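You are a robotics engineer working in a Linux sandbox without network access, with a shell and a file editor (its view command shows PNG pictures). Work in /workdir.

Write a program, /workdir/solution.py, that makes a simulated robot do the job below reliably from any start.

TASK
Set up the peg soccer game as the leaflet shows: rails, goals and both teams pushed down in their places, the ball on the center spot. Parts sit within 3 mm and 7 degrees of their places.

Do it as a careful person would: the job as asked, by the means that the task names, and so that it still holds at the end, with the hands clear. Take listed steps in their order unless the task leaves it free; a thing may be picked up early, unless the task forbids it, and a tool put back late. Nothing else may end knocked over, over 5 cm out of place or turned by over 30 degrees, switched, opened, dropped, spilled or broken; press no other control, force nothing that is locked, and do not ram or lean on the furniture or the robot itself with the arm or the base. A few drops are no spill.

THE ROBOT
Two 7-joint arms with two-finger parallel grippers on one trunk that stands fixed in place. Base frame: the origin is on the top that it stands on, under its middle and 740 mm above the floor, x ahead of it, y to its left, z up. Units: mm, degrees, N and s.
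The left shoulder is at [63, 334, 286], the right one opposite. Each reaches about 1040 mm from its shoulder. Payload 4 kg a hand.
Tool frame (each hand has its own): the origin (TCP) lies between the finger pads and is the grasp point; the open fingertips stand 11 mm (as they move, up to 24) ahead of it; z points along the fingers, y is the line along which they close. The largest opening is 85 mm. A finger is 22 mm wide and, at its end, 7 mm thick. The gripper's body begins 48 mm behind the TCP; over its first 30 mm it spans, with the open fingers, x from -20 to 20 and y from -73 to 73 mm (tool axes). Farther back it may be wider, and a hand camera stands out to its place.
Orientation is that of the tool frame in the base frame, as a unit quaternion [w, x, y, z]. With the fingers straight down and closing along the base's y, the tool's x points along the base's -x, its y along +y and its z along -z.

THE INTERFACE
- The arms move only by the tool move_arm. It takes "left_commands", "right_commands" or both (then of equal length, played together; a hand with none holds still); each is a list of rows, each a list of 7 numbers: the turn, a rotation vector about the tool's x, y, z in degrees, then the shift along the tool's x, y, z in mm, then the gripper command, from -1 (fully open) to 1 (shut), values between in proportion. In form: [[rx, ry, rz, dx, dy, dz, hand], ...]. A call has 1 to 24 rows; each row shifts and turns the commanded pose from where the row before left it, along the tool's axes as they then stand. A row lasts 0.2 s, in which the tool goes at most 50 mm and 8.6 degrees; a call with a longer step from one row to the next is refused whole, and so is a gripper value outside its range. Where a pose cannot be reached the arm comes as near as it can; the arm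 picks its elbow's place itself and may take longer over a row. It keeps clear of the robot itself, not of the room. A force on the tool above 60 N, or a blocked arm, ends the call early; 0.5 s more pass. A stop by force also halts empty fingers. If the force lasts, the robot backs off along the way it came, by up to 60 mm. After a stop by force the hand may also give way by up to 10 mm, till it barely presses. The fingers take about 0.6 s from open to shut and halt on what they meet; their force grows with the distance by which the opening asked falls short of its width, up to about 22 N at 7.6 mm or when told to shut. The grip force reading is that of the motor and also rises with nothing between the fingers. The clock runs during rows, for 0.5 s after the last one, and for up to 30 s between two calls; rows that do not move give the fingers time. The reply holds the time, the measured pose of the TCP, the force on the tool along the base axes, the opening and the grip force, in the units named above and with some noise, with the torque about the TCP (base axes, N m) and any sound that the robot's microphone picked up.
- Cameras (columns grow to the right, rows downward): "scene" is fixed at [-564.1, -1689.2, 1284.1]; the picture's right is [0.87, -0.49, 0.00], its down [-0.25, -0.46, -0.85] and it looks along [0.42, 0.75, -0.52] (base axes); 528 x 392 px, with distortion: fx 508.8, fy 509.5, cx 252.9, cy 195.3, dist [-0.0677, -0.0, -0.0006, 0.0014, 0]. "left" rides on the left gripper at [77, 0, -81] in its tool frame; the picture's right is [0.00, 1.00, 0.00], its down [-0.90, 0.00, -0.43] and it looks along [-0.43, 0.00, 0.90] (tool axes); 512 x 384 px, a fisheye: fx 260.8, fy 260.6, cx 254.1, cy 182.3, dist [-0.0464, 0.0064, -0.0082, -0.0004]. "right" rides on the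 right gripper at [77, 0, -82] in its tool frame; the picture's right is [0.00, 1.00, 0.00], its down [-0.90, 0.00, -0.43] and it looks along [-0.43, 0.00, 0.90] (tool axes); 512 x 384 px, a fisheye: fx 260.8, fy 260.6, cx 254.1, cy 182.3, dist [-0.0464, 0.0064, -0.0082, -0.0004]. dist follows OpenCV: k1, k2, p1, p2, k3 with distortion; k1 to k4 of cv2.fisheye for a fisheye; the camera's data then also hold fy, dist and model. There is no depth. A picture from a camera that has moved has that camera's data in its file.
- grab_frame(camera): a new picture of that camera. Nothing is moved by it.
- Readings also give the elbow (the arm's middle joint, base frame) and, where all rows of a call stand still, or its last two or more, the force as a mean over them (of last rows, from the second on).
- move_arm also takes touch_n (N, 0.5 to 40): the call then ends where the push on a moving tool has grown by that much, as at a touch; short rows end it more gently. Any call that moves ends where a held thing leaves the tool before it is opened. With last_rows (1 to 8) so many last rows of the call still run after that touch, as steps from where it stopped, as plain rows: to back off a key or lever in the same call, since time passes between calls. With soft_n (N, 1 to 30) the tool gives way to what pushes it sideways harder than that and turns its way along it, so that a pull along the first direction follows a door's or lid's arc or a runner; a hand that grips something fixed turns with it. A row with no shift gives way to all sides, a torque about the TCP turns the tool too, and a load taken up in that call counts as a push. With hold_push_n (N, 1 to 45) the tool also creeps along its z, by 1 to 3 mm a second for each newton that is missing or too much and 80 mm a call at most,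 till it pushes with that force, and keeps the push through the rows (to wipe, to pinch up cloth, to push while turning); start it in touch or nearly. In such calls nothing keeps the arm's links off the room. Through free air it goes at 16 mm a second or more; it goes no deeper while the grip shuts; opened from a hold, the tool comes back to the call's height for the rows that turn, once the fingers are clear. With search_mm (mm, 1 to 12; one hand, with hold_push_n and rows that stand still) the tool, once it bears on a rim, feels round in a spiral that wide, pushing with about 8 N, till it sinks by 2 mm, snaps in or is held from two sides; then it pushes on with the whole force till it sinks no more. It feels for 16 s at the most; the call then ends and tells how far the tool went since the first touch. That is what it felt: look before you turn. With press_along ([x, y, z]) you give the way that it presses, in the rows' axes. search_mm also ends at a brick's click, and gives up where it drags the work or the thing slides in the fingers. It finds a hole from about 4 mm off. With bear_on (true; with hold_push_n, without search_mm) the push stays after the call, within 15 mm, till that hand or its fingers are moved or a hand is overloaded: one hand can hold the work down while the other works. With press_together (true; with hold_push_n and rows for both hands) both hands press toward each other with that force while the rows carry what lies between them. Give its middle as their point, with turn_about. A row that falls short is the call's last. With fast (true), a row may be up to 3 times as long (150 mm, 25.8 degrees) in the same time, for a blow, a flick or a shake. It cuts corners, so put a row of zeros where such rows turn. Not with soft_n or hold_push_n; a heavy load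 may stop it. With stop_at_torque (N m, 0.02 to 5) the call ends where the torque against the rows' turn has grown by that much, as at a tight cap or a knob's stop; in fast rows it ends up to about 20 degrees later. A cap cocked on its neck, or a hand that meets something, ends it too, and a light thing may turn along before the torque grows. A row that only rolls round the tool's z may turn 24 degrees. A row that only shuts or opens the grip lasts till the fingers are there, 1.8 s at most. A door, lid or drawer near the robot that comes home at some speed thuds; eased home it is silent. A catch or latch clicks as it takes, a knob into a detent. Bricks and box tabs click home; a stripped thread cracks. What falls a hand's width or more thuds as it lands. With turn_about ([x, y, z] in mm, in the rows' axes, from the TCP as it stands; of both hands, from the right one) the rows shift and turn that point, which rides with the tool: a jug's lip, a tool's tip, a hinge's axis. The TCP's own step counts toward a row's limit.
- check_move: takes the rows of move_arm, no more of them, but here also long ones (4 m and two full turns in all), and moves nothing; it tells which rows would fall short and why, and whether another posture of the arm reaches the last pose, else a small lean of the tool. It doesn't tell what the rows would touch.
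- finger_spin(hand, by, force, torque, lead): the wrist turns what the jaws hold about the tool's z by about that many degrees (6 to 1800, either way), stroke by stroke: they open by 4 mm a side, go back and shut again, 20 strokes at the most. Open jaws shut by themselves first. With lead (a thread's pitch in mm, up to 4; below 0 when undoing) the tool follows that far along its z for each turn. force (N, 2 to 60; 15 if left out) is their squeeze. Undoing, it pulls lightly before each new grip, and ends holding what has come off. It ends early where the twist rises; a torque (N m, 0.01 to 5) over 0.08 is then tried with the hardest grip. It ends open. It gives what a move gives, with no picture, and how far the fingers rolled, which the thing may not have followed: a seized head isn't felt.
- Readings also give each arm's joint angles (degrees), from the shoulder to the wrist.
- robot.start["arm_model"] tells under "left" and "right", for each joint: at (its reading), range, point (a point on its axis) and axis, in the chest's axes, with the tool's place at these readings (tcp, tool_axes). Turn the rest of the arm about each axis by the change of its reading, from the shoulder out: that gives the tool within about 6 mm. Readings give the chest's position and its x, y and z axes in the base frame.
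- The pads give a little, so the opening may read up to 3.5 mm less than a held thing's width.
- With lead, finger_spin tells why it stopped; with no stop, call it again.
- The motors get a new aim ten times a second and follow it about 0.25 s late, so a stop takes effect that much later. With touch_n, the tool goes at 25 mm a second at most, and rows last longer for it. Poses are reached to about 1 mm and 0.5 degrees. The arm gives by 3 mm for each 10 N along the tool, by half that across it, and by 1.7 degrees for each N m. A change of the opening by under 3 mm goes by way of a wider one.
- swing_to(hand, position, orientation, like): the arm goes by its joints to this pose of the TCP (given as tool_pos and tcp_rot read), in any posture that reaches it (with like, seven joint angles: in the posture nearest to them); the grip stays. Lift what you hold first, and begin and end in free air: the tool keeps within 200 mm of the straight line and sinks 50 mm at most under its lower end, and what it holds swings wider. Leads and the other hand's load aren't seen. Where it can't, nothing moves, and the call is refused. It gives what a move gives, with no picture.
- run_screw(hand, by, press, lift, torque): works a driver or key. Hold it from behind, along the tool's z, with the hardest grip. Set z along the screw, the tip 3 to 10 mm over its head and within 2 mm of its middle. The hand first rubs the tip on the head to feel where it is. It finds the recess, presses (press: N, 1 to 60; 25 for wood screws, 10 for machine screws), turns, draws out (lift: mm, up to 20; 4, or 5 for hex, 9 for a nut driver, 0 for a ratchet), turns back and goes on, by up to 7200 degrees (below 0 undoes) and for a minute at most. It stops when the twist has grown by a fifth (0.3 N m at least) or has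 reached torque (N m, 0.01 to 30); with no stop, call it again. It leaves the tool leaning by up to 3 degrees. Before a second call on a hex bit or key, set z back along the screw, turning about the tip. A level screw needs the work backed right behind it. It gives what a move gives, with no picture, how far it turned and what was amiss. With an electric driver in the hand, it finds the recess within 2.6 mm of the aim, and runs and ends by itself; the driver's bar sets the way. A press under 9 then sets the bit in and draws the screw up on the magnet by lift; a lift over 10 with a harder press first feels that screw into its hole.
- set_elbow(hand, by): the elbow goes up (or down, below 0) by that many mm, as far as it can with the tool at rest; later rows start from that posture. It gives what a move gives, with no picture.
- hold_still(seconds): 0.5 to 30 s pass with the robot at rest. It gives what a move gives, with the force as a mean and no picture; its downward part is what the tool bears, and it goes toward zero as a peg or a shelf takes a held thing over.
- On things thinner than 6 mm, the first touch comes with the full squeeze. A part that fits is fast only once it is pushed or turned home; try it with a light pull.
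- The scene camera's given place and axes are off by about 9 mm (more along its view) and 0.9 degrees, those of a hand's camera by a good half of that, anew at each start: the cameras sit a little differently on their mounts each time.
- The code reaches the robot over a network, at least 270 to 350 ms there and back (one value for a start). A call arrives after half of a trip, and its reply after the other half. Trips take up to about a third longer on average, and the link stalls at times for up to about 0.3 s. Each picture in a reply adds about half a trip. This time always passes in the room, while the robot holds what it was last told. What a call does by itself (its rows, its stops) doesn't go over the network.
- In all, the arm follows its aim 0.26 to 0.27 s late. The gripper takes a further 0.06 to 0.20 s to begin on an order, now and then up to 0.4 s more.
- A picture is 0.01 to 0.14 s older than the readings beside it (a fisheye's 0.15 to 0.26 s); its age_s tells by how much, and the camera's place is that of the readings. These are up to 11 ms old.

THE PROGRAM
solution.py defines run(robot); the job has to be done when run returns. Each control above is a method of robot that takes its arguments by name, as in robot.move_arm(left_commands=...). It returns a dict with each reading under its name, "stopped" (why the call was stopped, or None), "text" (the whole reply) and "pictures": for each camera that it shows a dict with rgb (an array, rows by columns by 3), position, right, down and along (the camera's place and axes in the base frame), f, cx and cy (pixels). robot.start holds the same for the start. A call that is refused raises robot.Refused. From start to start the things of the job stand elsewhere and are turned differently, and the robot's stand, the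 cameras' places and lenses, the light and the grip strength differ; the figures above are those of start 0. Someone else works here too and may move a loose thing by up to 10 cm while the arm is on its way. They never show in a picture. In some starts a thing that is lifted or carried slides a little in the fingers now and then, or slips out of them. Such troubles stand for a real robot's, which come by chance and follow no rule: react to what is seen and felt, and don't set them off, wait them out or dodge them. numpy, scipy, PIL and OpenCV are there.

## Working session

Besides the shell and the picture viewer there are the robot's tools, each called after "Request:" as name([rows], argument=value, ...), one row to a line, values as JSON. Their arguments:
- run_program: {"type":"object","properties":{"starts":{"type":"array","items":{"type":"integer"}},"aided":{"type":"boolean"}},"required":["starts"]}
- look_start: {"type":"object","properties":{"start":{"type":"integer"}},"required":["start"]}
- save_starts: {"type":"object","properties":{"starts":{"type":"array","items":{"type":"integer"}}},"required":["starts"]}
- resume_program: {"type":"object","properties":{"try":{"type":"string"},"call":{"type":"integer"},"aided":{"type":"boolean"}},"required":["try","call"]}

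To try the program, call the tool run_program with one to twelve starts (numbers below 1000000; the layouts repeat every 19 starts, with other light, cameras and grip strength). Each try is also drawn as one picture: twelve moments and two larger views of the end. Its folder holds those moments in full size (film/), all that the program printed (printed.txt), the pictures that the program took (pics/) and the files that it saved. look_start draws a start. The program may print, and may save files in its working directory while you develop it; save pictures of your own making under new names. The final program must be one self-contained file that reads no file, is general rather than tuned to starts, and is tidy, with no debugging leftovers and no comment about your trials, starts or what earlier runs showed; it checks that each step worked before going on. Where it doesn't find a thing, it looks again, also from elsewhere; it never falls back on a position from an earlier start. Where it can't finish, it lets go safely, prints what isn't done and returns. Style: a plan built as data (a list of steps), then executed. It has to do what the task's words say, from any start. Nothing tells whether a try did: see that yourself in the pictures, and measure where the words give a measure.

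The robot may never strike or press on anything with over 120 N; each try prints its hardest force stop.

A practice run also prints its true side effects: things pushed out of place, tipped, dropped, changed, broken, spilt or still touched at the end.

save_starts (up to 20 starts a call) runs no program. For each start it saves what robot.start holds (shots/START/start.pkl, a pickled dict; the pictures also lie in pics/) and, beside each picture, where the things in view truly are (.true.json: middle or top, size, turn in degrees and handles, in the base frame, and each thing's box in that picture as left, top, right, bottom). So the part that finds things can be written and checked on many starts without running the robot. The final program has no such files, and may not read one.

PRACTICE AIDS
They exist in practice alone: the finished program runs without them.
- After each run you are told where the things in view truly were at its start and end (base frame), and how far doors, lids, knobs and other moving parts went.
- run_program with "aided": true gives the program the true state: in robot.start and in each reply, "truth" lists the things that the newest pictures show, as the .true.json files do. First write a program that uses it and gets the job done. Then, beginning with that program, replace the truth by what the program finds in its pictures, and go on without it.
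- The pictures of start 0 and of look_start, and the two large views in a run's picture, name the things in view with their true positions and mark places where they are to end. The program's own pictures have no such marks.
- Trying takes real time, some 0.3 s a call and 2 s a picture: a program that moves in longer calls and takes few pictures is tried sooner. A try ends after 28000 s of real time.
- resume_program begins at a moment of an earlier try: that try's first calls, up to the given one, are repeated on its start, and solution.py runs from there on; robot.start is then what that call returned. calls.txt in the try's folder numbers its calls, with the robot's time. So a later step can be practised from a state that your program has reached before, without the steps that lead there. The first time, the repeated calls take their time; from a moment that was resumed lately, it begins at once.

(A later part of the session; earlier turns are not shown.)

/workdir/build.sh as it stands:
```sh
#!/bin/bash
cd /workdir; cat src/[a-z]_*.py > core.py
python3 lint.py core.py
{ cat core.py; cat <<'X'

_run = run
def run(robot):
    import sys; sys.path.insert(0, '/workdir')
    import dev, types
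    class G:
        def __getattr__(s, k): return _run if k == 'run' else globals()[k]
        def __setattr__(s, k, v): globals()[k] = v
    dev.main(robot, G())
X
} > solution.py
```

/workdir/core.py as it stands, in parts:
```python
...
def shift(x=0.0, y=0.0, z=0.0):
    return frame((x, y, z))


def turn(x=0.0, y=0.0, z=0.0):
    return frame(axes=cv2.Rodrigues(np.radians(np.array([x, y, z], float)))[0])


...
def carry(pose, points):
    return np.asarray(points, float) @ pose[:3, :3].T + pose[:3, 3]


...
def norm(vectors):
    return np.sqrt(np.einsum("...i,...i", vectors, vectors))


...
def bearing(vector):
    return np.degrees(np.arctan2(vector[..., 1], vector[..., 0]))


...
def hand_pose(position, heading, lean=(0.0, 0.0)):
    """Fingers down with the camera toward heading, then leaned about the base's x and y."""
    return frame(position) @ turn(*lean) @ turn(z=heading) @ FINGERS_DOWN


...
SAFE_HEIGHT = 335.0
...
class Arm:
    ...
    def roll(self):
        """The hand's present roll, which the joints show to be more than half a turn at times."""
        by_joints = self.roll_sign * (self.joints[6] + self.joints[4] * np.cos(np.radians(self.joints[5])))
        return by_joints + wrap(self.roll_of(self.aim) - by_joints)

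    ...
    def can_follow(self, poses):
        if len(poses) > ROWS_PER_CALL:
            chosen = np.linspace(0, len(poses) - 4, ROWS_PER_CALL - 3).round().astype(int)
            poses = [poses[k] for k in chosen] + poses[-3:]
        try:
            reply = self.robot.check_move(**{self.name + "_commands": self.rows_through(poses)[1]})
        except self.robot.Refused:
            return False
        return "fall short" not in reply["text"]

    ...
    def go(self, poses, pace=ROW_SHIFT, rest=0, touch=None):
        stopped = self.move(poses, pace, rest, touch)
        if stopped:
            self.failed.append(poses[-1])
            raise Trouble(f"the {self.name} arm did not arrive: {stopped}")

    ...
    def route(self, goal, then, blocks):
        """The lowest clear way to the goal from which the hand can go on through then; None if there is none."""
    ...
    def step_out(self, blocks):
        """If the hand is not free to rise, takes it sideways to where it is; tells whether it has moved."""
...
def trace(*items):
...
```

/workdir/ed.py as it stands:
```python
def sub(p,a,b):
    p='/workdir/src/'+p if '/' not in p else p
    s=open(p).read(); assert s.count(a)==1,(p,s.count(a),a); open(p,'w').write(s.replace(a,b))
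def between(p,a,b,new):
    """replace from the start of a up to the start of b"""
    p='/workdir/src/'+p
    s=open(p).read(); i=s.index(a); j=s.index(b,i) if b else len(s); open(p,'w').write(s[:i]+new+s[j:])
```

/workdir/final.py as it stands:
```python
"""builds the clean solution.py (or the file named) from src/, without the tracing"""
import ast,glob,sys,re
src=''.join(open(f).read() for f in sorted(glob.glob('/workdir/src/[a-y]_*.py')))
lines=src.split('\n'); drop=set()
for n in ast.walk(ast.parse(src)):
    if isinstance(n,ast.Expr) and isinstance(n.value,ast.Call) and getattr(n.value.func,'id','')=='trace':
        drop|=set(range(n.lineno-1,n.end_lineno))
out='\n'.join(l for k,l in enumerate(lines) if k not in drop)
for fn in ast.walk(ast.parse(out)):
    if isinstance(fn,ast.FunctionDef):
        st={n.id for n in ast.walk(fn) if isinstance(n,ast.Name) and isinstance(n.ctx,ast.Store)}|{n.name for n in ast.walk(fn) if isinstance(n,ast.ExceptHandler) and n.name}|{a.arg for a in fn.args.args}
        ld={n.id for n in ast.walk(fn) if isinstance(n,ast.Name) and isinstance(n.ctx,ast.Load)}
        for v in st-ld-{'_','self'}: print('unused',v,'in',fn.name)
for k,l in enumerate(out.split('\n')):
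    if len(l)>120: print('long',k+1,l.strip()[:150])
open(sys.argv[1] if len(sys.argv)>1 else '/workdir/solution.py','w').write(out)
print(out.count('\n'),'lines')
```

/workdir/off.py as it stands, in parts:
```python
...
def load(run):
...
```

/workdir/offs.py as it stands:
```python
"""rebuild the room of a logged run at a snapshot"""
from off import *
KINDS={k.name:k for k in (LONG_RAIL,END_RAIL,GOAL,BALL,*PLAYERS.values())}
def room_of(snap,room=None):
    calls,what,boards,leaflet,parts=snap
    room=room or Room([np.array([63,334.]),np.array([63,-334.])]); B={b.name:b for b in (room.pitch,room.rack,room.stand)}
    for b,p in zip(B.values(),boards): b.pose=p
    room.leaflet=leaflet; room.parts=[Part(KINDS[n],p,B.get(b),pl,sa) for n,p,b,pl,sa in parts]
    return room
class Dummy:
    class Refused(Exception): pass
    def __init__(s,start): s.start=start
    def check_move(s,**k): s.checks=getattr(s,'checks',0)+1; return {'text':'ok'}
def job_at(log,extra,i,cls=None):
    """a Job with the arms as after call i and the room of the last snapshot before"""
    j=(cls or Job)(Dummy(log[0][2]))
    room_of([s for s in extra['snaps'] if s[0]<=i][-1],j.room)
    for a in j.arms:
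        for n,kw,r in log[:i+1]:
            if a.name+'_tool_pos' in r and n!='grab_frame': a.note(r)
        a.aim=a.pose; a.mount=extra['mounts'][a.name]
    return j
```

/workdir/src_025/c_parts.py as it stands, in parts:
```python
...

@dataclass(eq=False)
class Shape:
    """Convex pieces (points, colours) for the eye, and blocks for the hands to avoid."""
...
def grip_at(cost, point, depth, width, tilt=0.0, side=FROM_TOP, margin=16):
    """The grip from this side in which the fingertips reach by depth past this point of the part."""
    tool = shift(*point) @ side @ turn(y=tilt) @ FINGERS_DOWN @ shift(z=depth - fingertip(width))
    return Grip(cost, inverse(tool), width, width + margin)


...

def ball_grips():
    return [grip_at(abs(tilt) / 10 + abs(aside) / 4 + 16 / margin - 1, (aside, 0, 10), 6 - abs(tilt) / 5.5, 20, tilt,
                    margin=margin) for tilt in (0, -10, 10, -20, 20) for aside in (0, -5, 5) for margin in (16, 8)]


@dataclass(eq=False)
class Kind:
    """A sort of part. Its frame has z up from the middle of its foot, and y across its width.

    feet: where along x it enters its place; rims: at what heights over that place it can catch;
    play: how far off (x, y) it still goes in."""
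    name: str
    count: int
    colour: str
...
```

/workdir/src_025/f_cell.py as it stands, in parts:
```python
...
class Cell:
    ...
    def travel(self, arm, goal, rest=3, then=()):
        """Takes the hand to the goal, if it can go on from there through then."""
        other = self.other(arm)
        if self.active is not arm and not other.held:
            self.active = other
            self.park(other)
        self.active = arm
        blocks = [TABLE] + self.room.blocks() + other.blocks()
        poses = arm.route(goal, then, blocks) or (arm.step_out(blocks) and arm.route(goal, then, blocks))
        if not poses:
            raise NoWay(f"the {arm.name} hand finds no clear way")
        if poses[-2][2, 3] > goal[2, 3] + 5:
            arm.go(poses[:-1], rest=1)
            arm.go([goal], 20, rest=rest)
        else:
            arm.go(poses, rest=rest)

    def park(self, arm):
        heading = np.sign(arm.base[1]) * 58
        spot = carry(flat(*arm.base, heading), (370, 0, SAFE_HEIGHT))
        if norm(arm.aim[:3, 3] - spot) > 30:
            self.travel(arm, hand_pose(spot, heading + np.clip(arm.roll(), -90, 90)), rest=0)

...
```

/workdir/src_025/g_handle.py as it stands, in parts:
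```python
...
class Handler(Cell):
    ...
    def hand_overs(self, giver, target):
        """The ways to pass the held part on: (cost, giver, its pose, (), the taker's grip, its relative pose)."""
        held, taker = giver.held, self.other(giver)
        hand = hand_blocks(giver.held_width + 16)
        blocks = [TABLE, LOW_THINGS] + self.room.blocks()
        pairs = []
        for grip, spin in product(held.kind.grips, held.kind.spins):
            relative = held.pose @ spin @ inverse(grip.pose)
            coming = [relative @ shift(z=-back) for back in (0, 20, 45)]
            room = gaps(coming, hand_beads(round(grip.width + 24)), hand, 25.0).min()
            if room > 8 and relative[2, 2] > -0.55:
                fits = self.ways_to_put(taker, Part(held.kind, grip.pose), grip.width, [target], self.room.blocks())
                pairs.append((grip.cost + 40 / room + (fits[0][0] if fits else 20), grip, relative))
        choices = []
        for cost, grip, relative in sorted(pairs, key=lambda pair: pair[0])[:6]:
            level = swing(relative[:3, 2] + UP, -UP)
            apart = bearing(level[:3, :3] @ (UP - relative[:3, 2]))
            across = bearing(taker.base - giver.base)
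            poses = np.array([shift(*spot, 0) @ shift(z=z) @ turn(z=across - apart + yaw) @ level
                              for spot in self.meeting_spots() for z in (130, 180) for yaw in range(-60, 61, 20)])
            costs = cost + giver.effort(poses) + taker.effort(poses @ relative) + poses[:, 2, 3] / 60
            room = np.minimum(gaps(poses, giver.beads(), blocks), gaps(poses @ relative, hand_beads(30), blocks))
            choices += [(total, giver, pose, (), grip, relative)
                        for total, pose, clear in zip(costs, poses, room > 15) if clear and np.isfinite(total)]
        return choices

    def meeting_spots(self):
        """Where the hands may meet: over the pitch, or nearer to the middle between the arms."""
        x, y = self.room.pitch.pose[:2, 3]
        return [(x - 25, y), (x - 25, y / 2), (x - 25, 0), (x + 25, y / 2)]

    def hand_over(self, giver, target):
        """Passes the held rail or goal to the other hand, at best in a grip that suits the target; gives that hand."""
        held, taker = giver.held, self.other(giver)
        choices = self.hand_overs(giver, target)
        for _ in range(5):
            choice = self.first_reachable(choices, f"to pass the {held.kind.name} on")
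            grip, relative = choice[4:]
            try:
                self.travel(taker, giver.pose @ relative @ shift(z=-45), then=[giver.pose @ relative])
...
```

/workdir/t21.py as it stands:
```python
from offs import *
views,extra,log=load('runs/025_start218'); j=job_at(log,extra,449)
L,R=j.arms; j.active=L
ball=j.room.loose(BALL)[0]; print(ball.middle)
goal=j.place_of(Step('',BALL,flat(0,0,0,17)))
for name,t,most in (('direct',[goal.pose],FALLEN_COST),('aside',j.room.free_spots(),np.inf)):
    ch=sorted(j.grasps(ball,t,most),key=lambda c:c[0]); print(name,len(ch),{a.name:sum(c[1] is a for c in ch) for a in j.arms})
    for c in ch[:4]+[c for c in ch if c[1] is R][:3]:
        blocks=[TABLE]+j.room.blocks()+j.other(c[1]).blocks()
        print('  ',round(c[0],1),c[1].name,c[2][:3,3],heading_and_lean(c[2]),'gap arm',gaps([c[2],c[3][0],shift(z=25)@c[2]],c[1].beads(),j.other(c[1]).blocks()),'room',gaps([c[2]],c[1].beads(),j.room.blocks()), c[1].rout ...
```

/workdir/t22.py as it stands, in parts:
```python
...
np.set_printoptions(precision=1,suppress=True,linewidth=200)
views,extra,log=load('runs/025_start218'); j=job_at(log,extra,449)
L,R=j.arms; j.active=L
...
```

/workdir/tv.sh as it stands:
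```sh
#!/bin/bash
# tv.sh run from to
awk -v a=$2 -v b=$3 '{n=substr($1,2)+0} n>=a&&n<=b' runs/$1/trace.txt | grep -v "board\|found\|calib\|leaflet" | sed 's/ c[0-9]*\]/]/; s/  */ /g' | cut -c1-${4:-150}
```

```bash
cd /workdir && cat > t23.py <<'EOF'
from offs import *
views,extra,log=load('runs/025_start218')
for i in range(447,466):
    n,kw,r=log[i]
    print(i,n,[ (k,len(v)) for k,v in kw.items() if k.endswith('commands')], r['text'][:330].replace('\n',' | ') if n=='check_move' else '')
EOF
python3 t23.py; ./tv.sh 025_start218 465 900 160 | grep -v "^.*found\|board" | head -70
```

```text
447 grab_frame [] 
448 check_move [('right_commands', 14)] every row is in reach
449 move_arm [('right_commands', 14)] 
450 check_move [('left_commands', 2)] every row is in reach
451 check_move [('left_commands', 2)] every row is in reach
452 check_move [('left_commands', 2)] every row is in reach
453 check_move [('left_commands', 2)] every row is in reach
454 check_move [('left_commands', 2)] every row is in reach
455 check_move [('left_commands', 2)] every row is in reach
456 check_move [('left_commands', 2)] every row is in reach
457 check_move [('left_commands', 2)] every row is in reach
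458 check_move [('left_commands', 2)] every row is in reach
459 check_move [('left_commands', 2)] every row is in reach
460 check_move [('right_commands', 11)] every row is in reach
461 move_arm [('right_commands', 16)] 
462 move_arm [('right_commands', 4)] 
463 move_arm [('right_commands', 2)] 
464 move_arm [('right_commands', 7)] 
465 move_arm [('right_commands', 21)] 
[465 t960] finger on right [-0.19 0.82 -6.21] [-0.4 0.5 1. ]
[465 t960] drag ball [-23.3 9.05 0. ]
[466 t964] dragged [-0.2 -3.7 13.7]
[467 t966] look for ball [ 144.65 -394.92 10.71]
[480 t997] no way left [ 160.44 -392.63 78.52] (48.04 [-14.86 13.41])
[481 t997] no way left [ 160.44 -392.63 78.52] (-131.96 [-14.86 13.41])
[482 t997] no way left [ 162.25 -395.15 78.52] (24.04 [-8.13 18.31])
[483 t997] no way left [ 162.25 -395.15 78.52] (-155.96 [-8.13 18.31])
[484 t997] no way left [ 160.44 -392.63 78.52] (48.04 [-14.86 13.41])
[485 t997] no way left [ 160.44 -392.63 78.52] (-131.96 [-14.86 13.41])
[486 t997] no way left [ 162.25 -395.15 78.52] (24.04 [-8.13 18.31])
[487 t997] no way left [ 162.25 -395.15 78.52] (-155.96 [-8.13 18.31])
[488 t997] no way left [ 160.28 -389.72 94.79] (60.00 [-17.32 10. ])
[489 t997] no way left [ 160.28 -389.72 94.79] (-120.00 [-17.32 10. ])
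[495 t1040] finger on right [-0.04 0. -7.41] [0.3 0.5 0.2]
[495 t1040] drag ball [23.14 -9.45 0. ]
[496 t1043] dragged [-3.3 0.4 1.3]
[497 t1045] look for ball [ 178.55 -407.61 10.01]
[510 t1074] no way left [ 162.44 -393.39 78.73] (47.98 [-14.92 13.38])
[511 t1074] no way left [ 161.18 -392.48 78.73] (-120.01 [-17.37 10. ])
[512 t1074] no way left [ 163.48 -394.54 78.73] (-144.02 [-11.81 16.18])
[513 t1074] no way left [ 164.27 -395.88 78.73] (23.98 [-8.19 18.27])
[514 t1074] no way left [ 159.77 -396.35 77.92] (47.99 [-7.49 6.69])
[515 t1074] no way left [ 159.77 -396.35 77.92] (-132.01 [-7.49 6.69])
[516 t1074] no way left [ 164.27 -395.88 78.73] (23.98 [-8.19 18.27])
[517 t1074] no way left [ 164.27 -395.88 78.73] (-156.02 [-8.19 18.27])
[518 t1074] no way left [ 156.98 -400.4 77.93] (71.99 [-9.57 3.08])
[519 t1074] no way left [ 156.98 -400.4 77.93] (-108.01 [-9.57 3.08])
[520 t1074] no way left [ 162.34 -390.54 95. ] (60.00 [-17.32 10. ])
[521 t1074] no way left [ 165.91 -394.1 95. ] (30.00 [-10. 17.32])
[524 t1074] no way left [ 166.5 -383.33 94.02] (-120.00 [-30.31 17.5 ])
[530 t1122] finger on right [-0.5 -1.27 -7.72] [ 0.3 -0.1 0.5]
[530 t1122] drag ball [-3.16 24.8 0. ]
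[531 t1125] dragged [ 2.3 -3.9 22.7]
[532 t1127] look for ball [ 154.31 -374.18 10.22]
[545 t1160] no way left [ 160.56 -377.14 78.38] (48.03 [-14.83 13.38])
[546 t1160] no way left [ 160.56 -377.14 78.38] (-131.97 [-14.83 13.38])
[547 t1160] no way left [ 162.38 -379.67 78.38] (24.03 [-8.1 18.27])
[548 t1160] no way left [ 162.38 -379.67 78.38] (-155.97 [-8.1 18.27])
[549 t1160] no way left [ 160.56 -377.14 78.38] (48.03 [-14.83 13.38])
[550 t1160] no way left [ 160.56 -377.14 78.38] (-131.97 [-14.83 13.38])
[551 t1160] no way left [ 158.73 -381.29 77.57] (24.03 [-4.03 9.14])
[552 t1160] no way left [ 162.38 -379.67 78.38] (-155.97 [-8.1 18.27])
[553 t1160] no way left [ 160.41 -374.22 94.65] (60.00 [-17.32 10. ])
[559 t1198] finger on right [-0.77 -0.69 -6.77] [ 1. -0.1 0.8]
[559 t1198] drag ball [ 4.82 -24.53 0. ]
[560 t1201] dragged [ 0.2 -0.8 -0.1]
[561 t1203] look for ball [ 160.36 -407.19 9.86]
[574 t1233] no way left [ 160.87 -379.92 78.31] (47.99 [-14.9 13.36])
[575 t1233] no way left [ 160.87 -379.92 78.31] (-132.01 [-14.9 13.36])
[576 t1233] no way left [ 162.71 -382.42 78.32] (23.99 [-8.17 18.25])
[577 t1233] no way left [ 162.71 -382.42 78.32] (-156.01 [-8.17 18.25])
[578 t1233] no way left [ 160.87 -379.92 78.31] (47.99 [-14.9 13.36])
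[579 t1233] no way left [ 160.87 -379.92 78.31] (-132.01 [-14.9 13.36])
[580 t1233] no way left [ 159.06 -384.04 77.51] (23.99 [-4.1 9.12])
[581 t1233] no way left [ 162.71 -382.42 78.32] (-156.01 [-8.17 18.25])
[582 t1233] no way left [ 164.35 -380.63 94.58] (30.00 [-10. 17.32])
[589 t1282] finger on left [ 0.76 0.56 -8.01] [0.7 1.1 1.1]
[589 t1282] drag ball [-11.51 22.19 0. ]
[590 t1286] dragged [ 0. 1.1 -0.8]
[591 t1288] look for ball [ 144.4 -363.31 9.8 ]
[608 t1332] no way left [ 157.09 -375.04 78.31] (47.97 [-14.85 13.4 ])
[609 t1332] no way left [ 158.92 -377.55 78.31] (23.97 [-8.11 18.28])
[610 t1332] no way left [ 158.14 -376.2 78.31] (-144.03 [-11.74 16.19])
[611 t1332] no way left [ 154.91 -378.54 77.5 ] (35.96 [-5.86 8.1 ])
[612 t1332] no way left [ 158.14 -376.2 78.31] (-144.03 [-11.74 16.19])
[613 t1332] no way left [ 161.12 -364.93 93.6 ] (60.00 [-30.31 17.5 ])
[619 t1362] finger on right [ 0.88 0.32 -6.8 ] [0.5 0.5 0.2]
[619 t1362] drag ball [ 13.96 -20.74 0. ]
[620 t1365] dragged [ 0.1 0.5 -0.2]
```

```bash
cd /workdir && cat > /tmp/e.py <<'EOF'
import sys; sys.path.insert(0,'/workdir')
from ed import *
between('src/c_parts.py','def ball_grips():','@dataclass(eq=False)\nclass Kind:','''def ball_grips():
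    """Grips that reach as far past the ball's middle as the fingers' lower corners allow."""
    grips = []
    for tilt, aside, margin in product(range(-40, 41, 10), (0, -5, 5), (16, 8)):
        point = carry(shift(z=10) @ turn(y=tilt), (aside, 0, 0))
        depth = (point[2] - 4 - 11 * abs(np.sin(np.radians(tilt)))) / np.cos(np.radians(tilt))
        if depth > 2.3:
            grips.append(grip_at(abs(tilt) / 10 + abs(aside) / 4 + 16 / margin - 1, point, depth, 20, tilt,
                                 margin=margin))
    return grips


''')
sub('src/f_cell.py','''        poses = arm.route(goal, then, blocks) or (arm.step_out(blocks) and arm.route(goal, then, blocks))
        if not poses:
''','''        poses = arm.route(goal, then, blocks)
        for way_round in (arm.step_out, partial(self.come_in, arm)):
            if not poses and way_round(blocks):
                poses = arm.route(goal, then, blocks)
        if not poses:
''')
sub('src/f_cell.py','''    def park(self, arm):
''','''    def middle_spots(self):
        """Spots that both hands may reach: over the pitch, or nearer to the middle between the arms."""
        x, y = self.room.pitch.pose[:2, 3]
        return [(x - 25, y), (x - 25, y / 2), (x - 25, 0), (x + 25, y / 2)]

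    def come_in(self, arm, blocks):
        """If the hand is far out, takes it to the middle; tells whether it has moved."""
        for spot in [] if self.room.pitch.pose is None else self.middle_spots():
            if norm(arm.aim[:2, 3] - spot) < 250:
                break
            heading = bearing(spot - arm.base) + np.clip(arm.roll(), -90, 90)
            poses = arm.route(hand_pose((*spot, SAFE_HEIGHT), heading), (), blocks)
            if poses:
                trace("come in", arm.name, spot)
                arm.go(poses)
                return True
        return False

    def park(self, arm):
''')
between('src/g_handle.py','    def meeting_spots(self):','    def hand_over(self','')
import re
s=open('src/g_handle.py').read().replace('meeting_spots','middle_spots'); open('src/g_handle.py','w').write(s)
EOF
cat ed.py; python3 /tmp/e.py && ./build.sh && grep -n "def ball_grips" -A16 src/c_parts.py && grep -n "def hand_over(" -B6 -A3 src/g_handle.py
```

```text
def sub(p,a,b):
    p='/workdir/src/'+p if '/' not in p else p
    s=open(p).read(); assert s.count(a)==1,(p,s.count(a),a); open(p,'w').write(s.replace(a,b))
def between(p,a,b,new):
    """replace from the start of a up to the start of b"""
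    p='/workdir/src/'+p
    s=open(p).read(); i=s.index(a); j=s.index(b,i) if b else len(s); open(p,'w').write(s[:i]+new+s[j:])Traceback (most recent call last):
  File "/tmp/e.py", line 3, in <module>
    between('src/c_parts.py','def ball_grips():','@dataclass(eq=False)\nclass Kind:','''def ball_grips():
    ~~~~~~~^^^^^^^^^^^^^^^^^^^^^^^^^^^^^^^^^^^^^^^^^^^^^^^^^^^^^^^^^^^^^^^^^^^^^^^^^^^^^^^^^^^^^^^^^^^^^^
        """Grips that reach as far past the ball's middle as the fingers' lower corners allow."""
        ^^^^^^^^^^^^^^^^^^^^^^^^^^^^^^^^^^^^^^^^^^^^^^^^^^^^^^^^^^^^^^^^^^^^^^^^^^^^^^^^^^^^^^^^^
    ...<9 lines>...
    
    
    ''')
    ^^^^
  File "/workdir/ed.py", line 7, in between
    s=open(p).read(); i=s.index(a); j=s.index(b,i) if b else len(s); open(p,'w').write(s[:i]+new+s[j:])
      ~~~~^^^
FileNotFoundError: [Errno 2] No such file or directory: '/workdir/src/src/c_parts.py'
```

```bash
cd /workdir && sed -i "s#between('src/#between('#" /tmp/e.py && python3 /tmp/e.py && ./build.sh && grep -n "def ball_grips" -A16 src/c_parts.py && grep -n "def hand_over(" -B6 -A3 src/g_handle.py; python3 t21.py
```

```text
attr? other T 632
185:def ball_grips():
186-    """Grips that reach as far past the ball's middle as the fingers' lower corners allow."""
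187-    grips = []
188-    for tilt, aside, margin in product(range(-40, 41, 10), (0, -5, 5), (16, 8)):
189-        point = carry(shift(z=10) @ turn(y=tilt), (aside, 0, 0))
190-        depth = (point[2] - 4 - 11 * abs(np.sin(np.radians(tilt)))) / np.cos(np.radians(tilt))
191-        if depth > 2.3:
192-            grips.append(grip_at(abs(tilt) / 10 + abs(aside) / 4 + 16 / margin - 1, point, depth, 20, tilt,
193-                                 margin=margin))
194-    return grips
195-
196-
197-@dataclass(eq=False)
198-class Kind:
199-    """A sort of part. Its frame has z up from the middle of its foot, and y across its width.
200-
201-    feet: where along x it enters its place; rims: at what heights over that place it can catch;
167-            costs = cost + giver.effort(poses) + taker.effort(poses @ relative) + poses[:, 2, 3] / 60
168-            room = np.minimum(gaps(poses, giver.beads(), blocks), gaps(poses @ relative, hand_beads(30), blocks))
169-            choices += [(total, giver, pose, (), grip, relative)
170-                        for total, pose, clear in zip(costs, poses, room > 15) if clear and np.isfinite(total)]
171-        return choices
172-
173:    def hand_over(self, giver, target):
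174-        """Passes the held rail or goal to the other hand, at best in a grip that suits the target; gives that hand."""
175-        held, taker = giver.held, self.other(giver)
176-        choices = self.hand_overs(giver, target)
[ 167.96 -403.97   10.71]
direct 78 {'left': 78, 'right': 0}
   4.8 left [ 168.36 -400.52   78.45] (np.float64(-95.92783977511264), array([-9.93,  1.07])) gap arm [10.87 11.75 10.61] room [15.63] False 15.8
   4.9 left [ 168.77 -396.56   79.21] (np.float64(-95.92472670418768), array([-19.88,   2.1 ])) gap arm [14.8  18.62 14.77] room [8.07] False 15.8
   5.1 left [ 169.07 -400.68   78.45] (np.float64(-107.92773234840256), array([-9.5 ,  3.11])) gap arm [21.97 23.63 21.13] room [14.99] False 15.8
   5.1 left [ 169.07 -400.68   78.45] (np.float64(72.07226765159746), array([-9.5 ,  3.11])) gap arm [21.97 23.63 21.13] room [14.99] False 15.8
aside 102 {'left': 69, 'right': 33}
   3.6 left [ 168.36 -400.52   78.45] (np.float64(-95.92783977511264), array([-9.93,  1.07])) gap arm [10.87 11.75 10.61] room [15.63] False 15.8
   3.7 left [ 169.07 -400.68   78.45] (np.float64(72.07226765159746), array([-9.5 ,  3.11])) gap arm [21.97 23.63 21.13] room [14.99] False 15.8
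   3.8 left [ 169.73 -400.98   78.45] (np.float64(60.07223639278401), array([-8.65,  5.02])) gap arm [31.67 33.98 30.3 ] room [18.22] False 15.8
   3.8 left [ 169.07 -400.68   78.45] (np.float64(-107.92773234840256), array([-9.5 ,  3.11])) gap arm [21.97 23.63 21.13] room [14.99] False 15.8
   7.5 right [ 166.97 -413.85   78.31] (np.float64(-95.94366050594346), array([39.8 , -4.11])) gap arm [40. 40. 40.] room [32.42] True 15.8
   7.8 right [ 173.87 -405.23   79.16] (np.float64(-11.92933192349959), array([ 6.21, 29.39])) gap arm [40. 40. 40.] room [33.14] True 15.8
   7.9 right [ 168.01 -413.9    78.31] (np.float64(-89.94322598456509), array([40.01,  0.08])) gap arm [40. 40. 40.] room [31.85] True 15.8
```

```bash
cd /workdir && python3 final.py
```

```text
2409 lines
```

Request:
run_program(starts=[218,313])

```text
start 218: the program ran to its end; ended at 1093 s after 522 calls; force stops 0; side effects: none; picture: runs/026_start218/film.png
truly, at the start (base frame, mm): long rail middle [284.0, -58.0, 27.0], turned 1.0 degrees; end rail middle [285.0, -126.0, 20.0], turned 1.0 degrees; white goal middle [240.0, -609.0, 40.0], turned -90.0 degrees; red peg player middle [281.0, -692.0, 27.0], turned 50.0 degrees; red peg player middle [241.0, -667.0, 27.0], turned -2.0 degrees; red peg player middle [167.0, -461.0, 27.0], turned 77.0 degrees; red peg player middle [449.0, -334.0, 27.0], turned -114.0 degrees; long rail middle [283.0, -24.0, 27.0], turned 1.0 degrees; end rail middle [284.0, -92.0, 20.0], turned 1.0 degrees; white goal middle [240.0, -561.0, 40.0], turned -90.0 degrees; blue peg player middle [549.0, -632.0, 27.0], turned 113.0 degrees; blue peg player middle [98.0, -574.0, 27.0], turned -167.0 degrees; blue peg player middle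 [56.0, -613.0, 27.0], turned -132.0 degrees; blue peg player middle [140.0, -523.0, 27.0], turned -72.0 degrees; white wooden ball middle [168.0, -405.0, 10.0], turned -165.0 degrees; long spacer middle [420.0, 39.0, 40.0], turned -90.0 degrees
truly, at the end (base frame, mm): long rail middle [400.0, -354.0, 29.0], turned 90.0 degrees; end rail middle [315.0, -220.0, 34.0], turned 0.0 degrees; white goal middle [315.0, -470.0, 42.0], turned -90.0 degrees; red peg player middle [315.0, -394.0, 34.0], turned 98.0 degrees; red peg player middle [364.0, -294.0, 34.0], turned 41.0 degrees; red peg player middle [267.0, -335.0, 34.0], turned 119.0 degrees; red peg player middle [315.0, -269.0, 34.0], turned -41.0 degrees; long rail middle [230.0, -354.0, 29.0], turned -90.0 degrees; end rail middle [315.0, -489.0, 34.0], turned 0.0 degrees; white goal middle [315.0, -240.0, 42.0], turned -90.0 degrees; blue peg player middle [364.0, -375.0, 34.0], turned 134.0 degrees; blue peg player middle [268.0, -415.0, 34.0], turned -105.0 degrees; blue peg player middle [315.0, -315.0, 34.0], turned -37.0 degrees; blue peg player middle [315.0, -439.0, 34.0], turned 87.0 degrees; white wooden ball middle [315.0, -355.0, 27.0], turned -140.0 degrees; marble chute middle [315.0, 583.0, 34.0], turned -180.0 degrees
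The game is set up.

start 313: the program ran to its end; ended at 1051 s after 505 calls; force stops 0; side effects: none; picture: runs/026_start313/film.png
truly, at the start (base frame, mm): long rail middle [284.0, -58.0, 27.0], turned 1.0 degrees; end rail middle [285.0, -126.0, 20.0], turned 1.0 degrees; white goal middle [240.0, -609.0, 40.0], turned -90.0 degrees; red peg player middle [281.0, -692.0, 27.0], turned 50.0 degrees; red peg player middle [241.0, -667.0, 27.0], turned -2.0 degrees; red peg player middle [167.0, -461.0, 27.0], turned 77.0 degrees; red peg player middle [449.0, -334.0, 27.0], turned -114.0 degrees; long rail middle [283.0, -24.0, 27.0], turned 1.0 degrees; end rail middle [284.0, -92.0, 20.0], turned 1.0 degrees; white goal middle [240.0, -561.0, 40.0], turned -90.0 degrees; blue peg player middle [549.0, -632.0, 27.0], turned 113.0 degrees; blue peg player middle [98.0, -574.0, 27.0], turned -167.0 degrees; blue peg player middle [56.0, -613.0, 27.0], turned -132.0 degrees; blue peg player middle [140.0, -523.0, 27.0], turned -72.0 degrees; white wooden ball middle [168.0, -405.0, 10.0], turned -165.0 degrees; long spacer middle [420.0, 39.0, 40.0], turned -90.0 degrees
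truly, at the end (base frame, mm): long rail middle [400.0, -354.0, 29.0], turned 90.0 degrees; end rail middle [315.0, -220.0, 34.0], turned 0.0 degrees; white goal middle [315.0, -470.0, 42.0], turned -90.0 degrees; red peg player middle [315.0, -395.0, 34.0], turned 93.0 degrees; red peg player middle [363.0, -295.0, 34.0], turned 48.0 degrees; red peg player middle [267.0, -335.0, 34.0], turned 128.0 degrees; red peg player middle [315.0, -270.0, 34.0], turned -42.0 degrees; long rail middle [230.0, -354.0, 29.0], turned -90.0 degrees; end rail middle [314.0, -489.0, 34.0], turned 0.0 degrees; white goal middle [315.0, -240.0, 42.0], turned -90.0 degrees; blue peg player middle [363.0, -375.0, 34.0], turned 131.0 degrees; blue peg player middle [267.0, -415.0, 34.0], turned -113.0 degrees; blue peg player middle [315.0, -315.0, 34.0], turned -34.0 degrees; blue peg player middle [315.0, -440.0, 34.0], turned 93.0 degrees; white wooden ball middle [315.0, -355.0, 27.0], turned -169.0 degrees; marble chute middle [315.0, 583.0, 34.0], turned -180.0 degrees
The game is set up.
```

View /workdir/runs/026_start313/film.png

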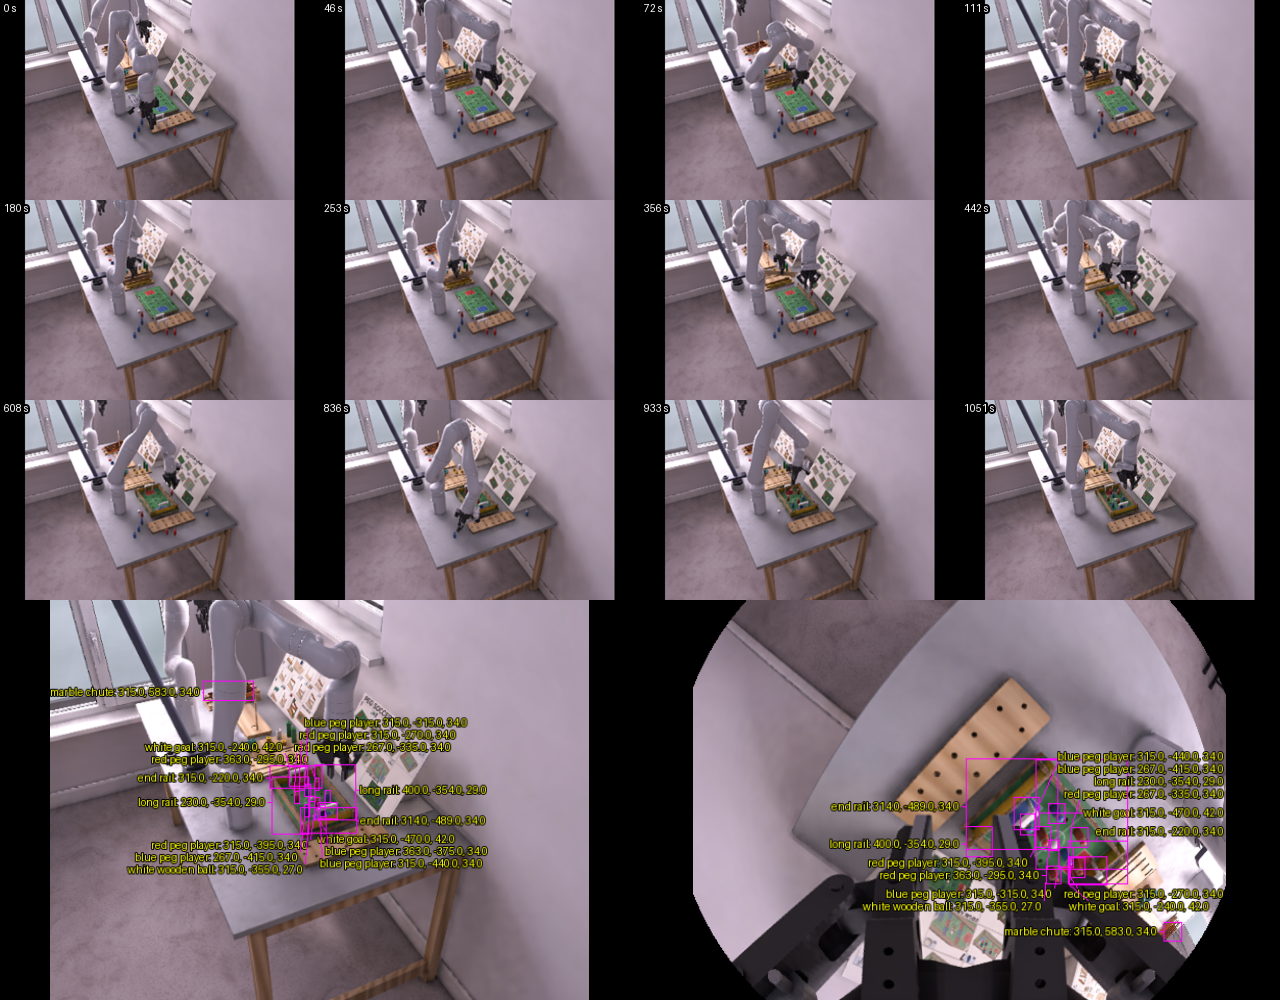

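```bash
cd /workdir && cp solution.py clean_026.py && rm -rf src_026 && cp -r src src_026 && tail -32 runs/026_start313/calls.txt | cut -c1-170
```

```text
474 983.7 s grab_frame
475 985.3 s move_arm
476 987.0 s move_arm
477 989.3 s move_arm
478 991.6 s move_arm
479 992.1 s check_move
480 994.5 s move_arm
481 996.7 s move_arm
482 997.1 s grab_frame
483 999.1 s move_arm
484 1002.9 s move_arm
485 1004.4 s move_arm
486 1006.2 s move_arm
487 1008.0 s move_arm
488 1008.5 s grab_frame
489 1009.3 s check_move
490 1012.2 s move_arm
491 1012.6 s grab_frame
492 1013.8 s check_move
493 1018.5 s move_arm
494 1023.2 s move_arm
495 1023.7 s check_move
496 1027.5 s move_arm
497 1027.9 s grab_frame
498 1028.7 s check_move
499 1033.2 s move_arm
500 1033.5 s grab_frame
501 1034.3 s check_move
502 1038.4 s move_arm
503 1038.8 s grab_frame
504 1047.7 s check_move
505 1050.6 s move_arm
```

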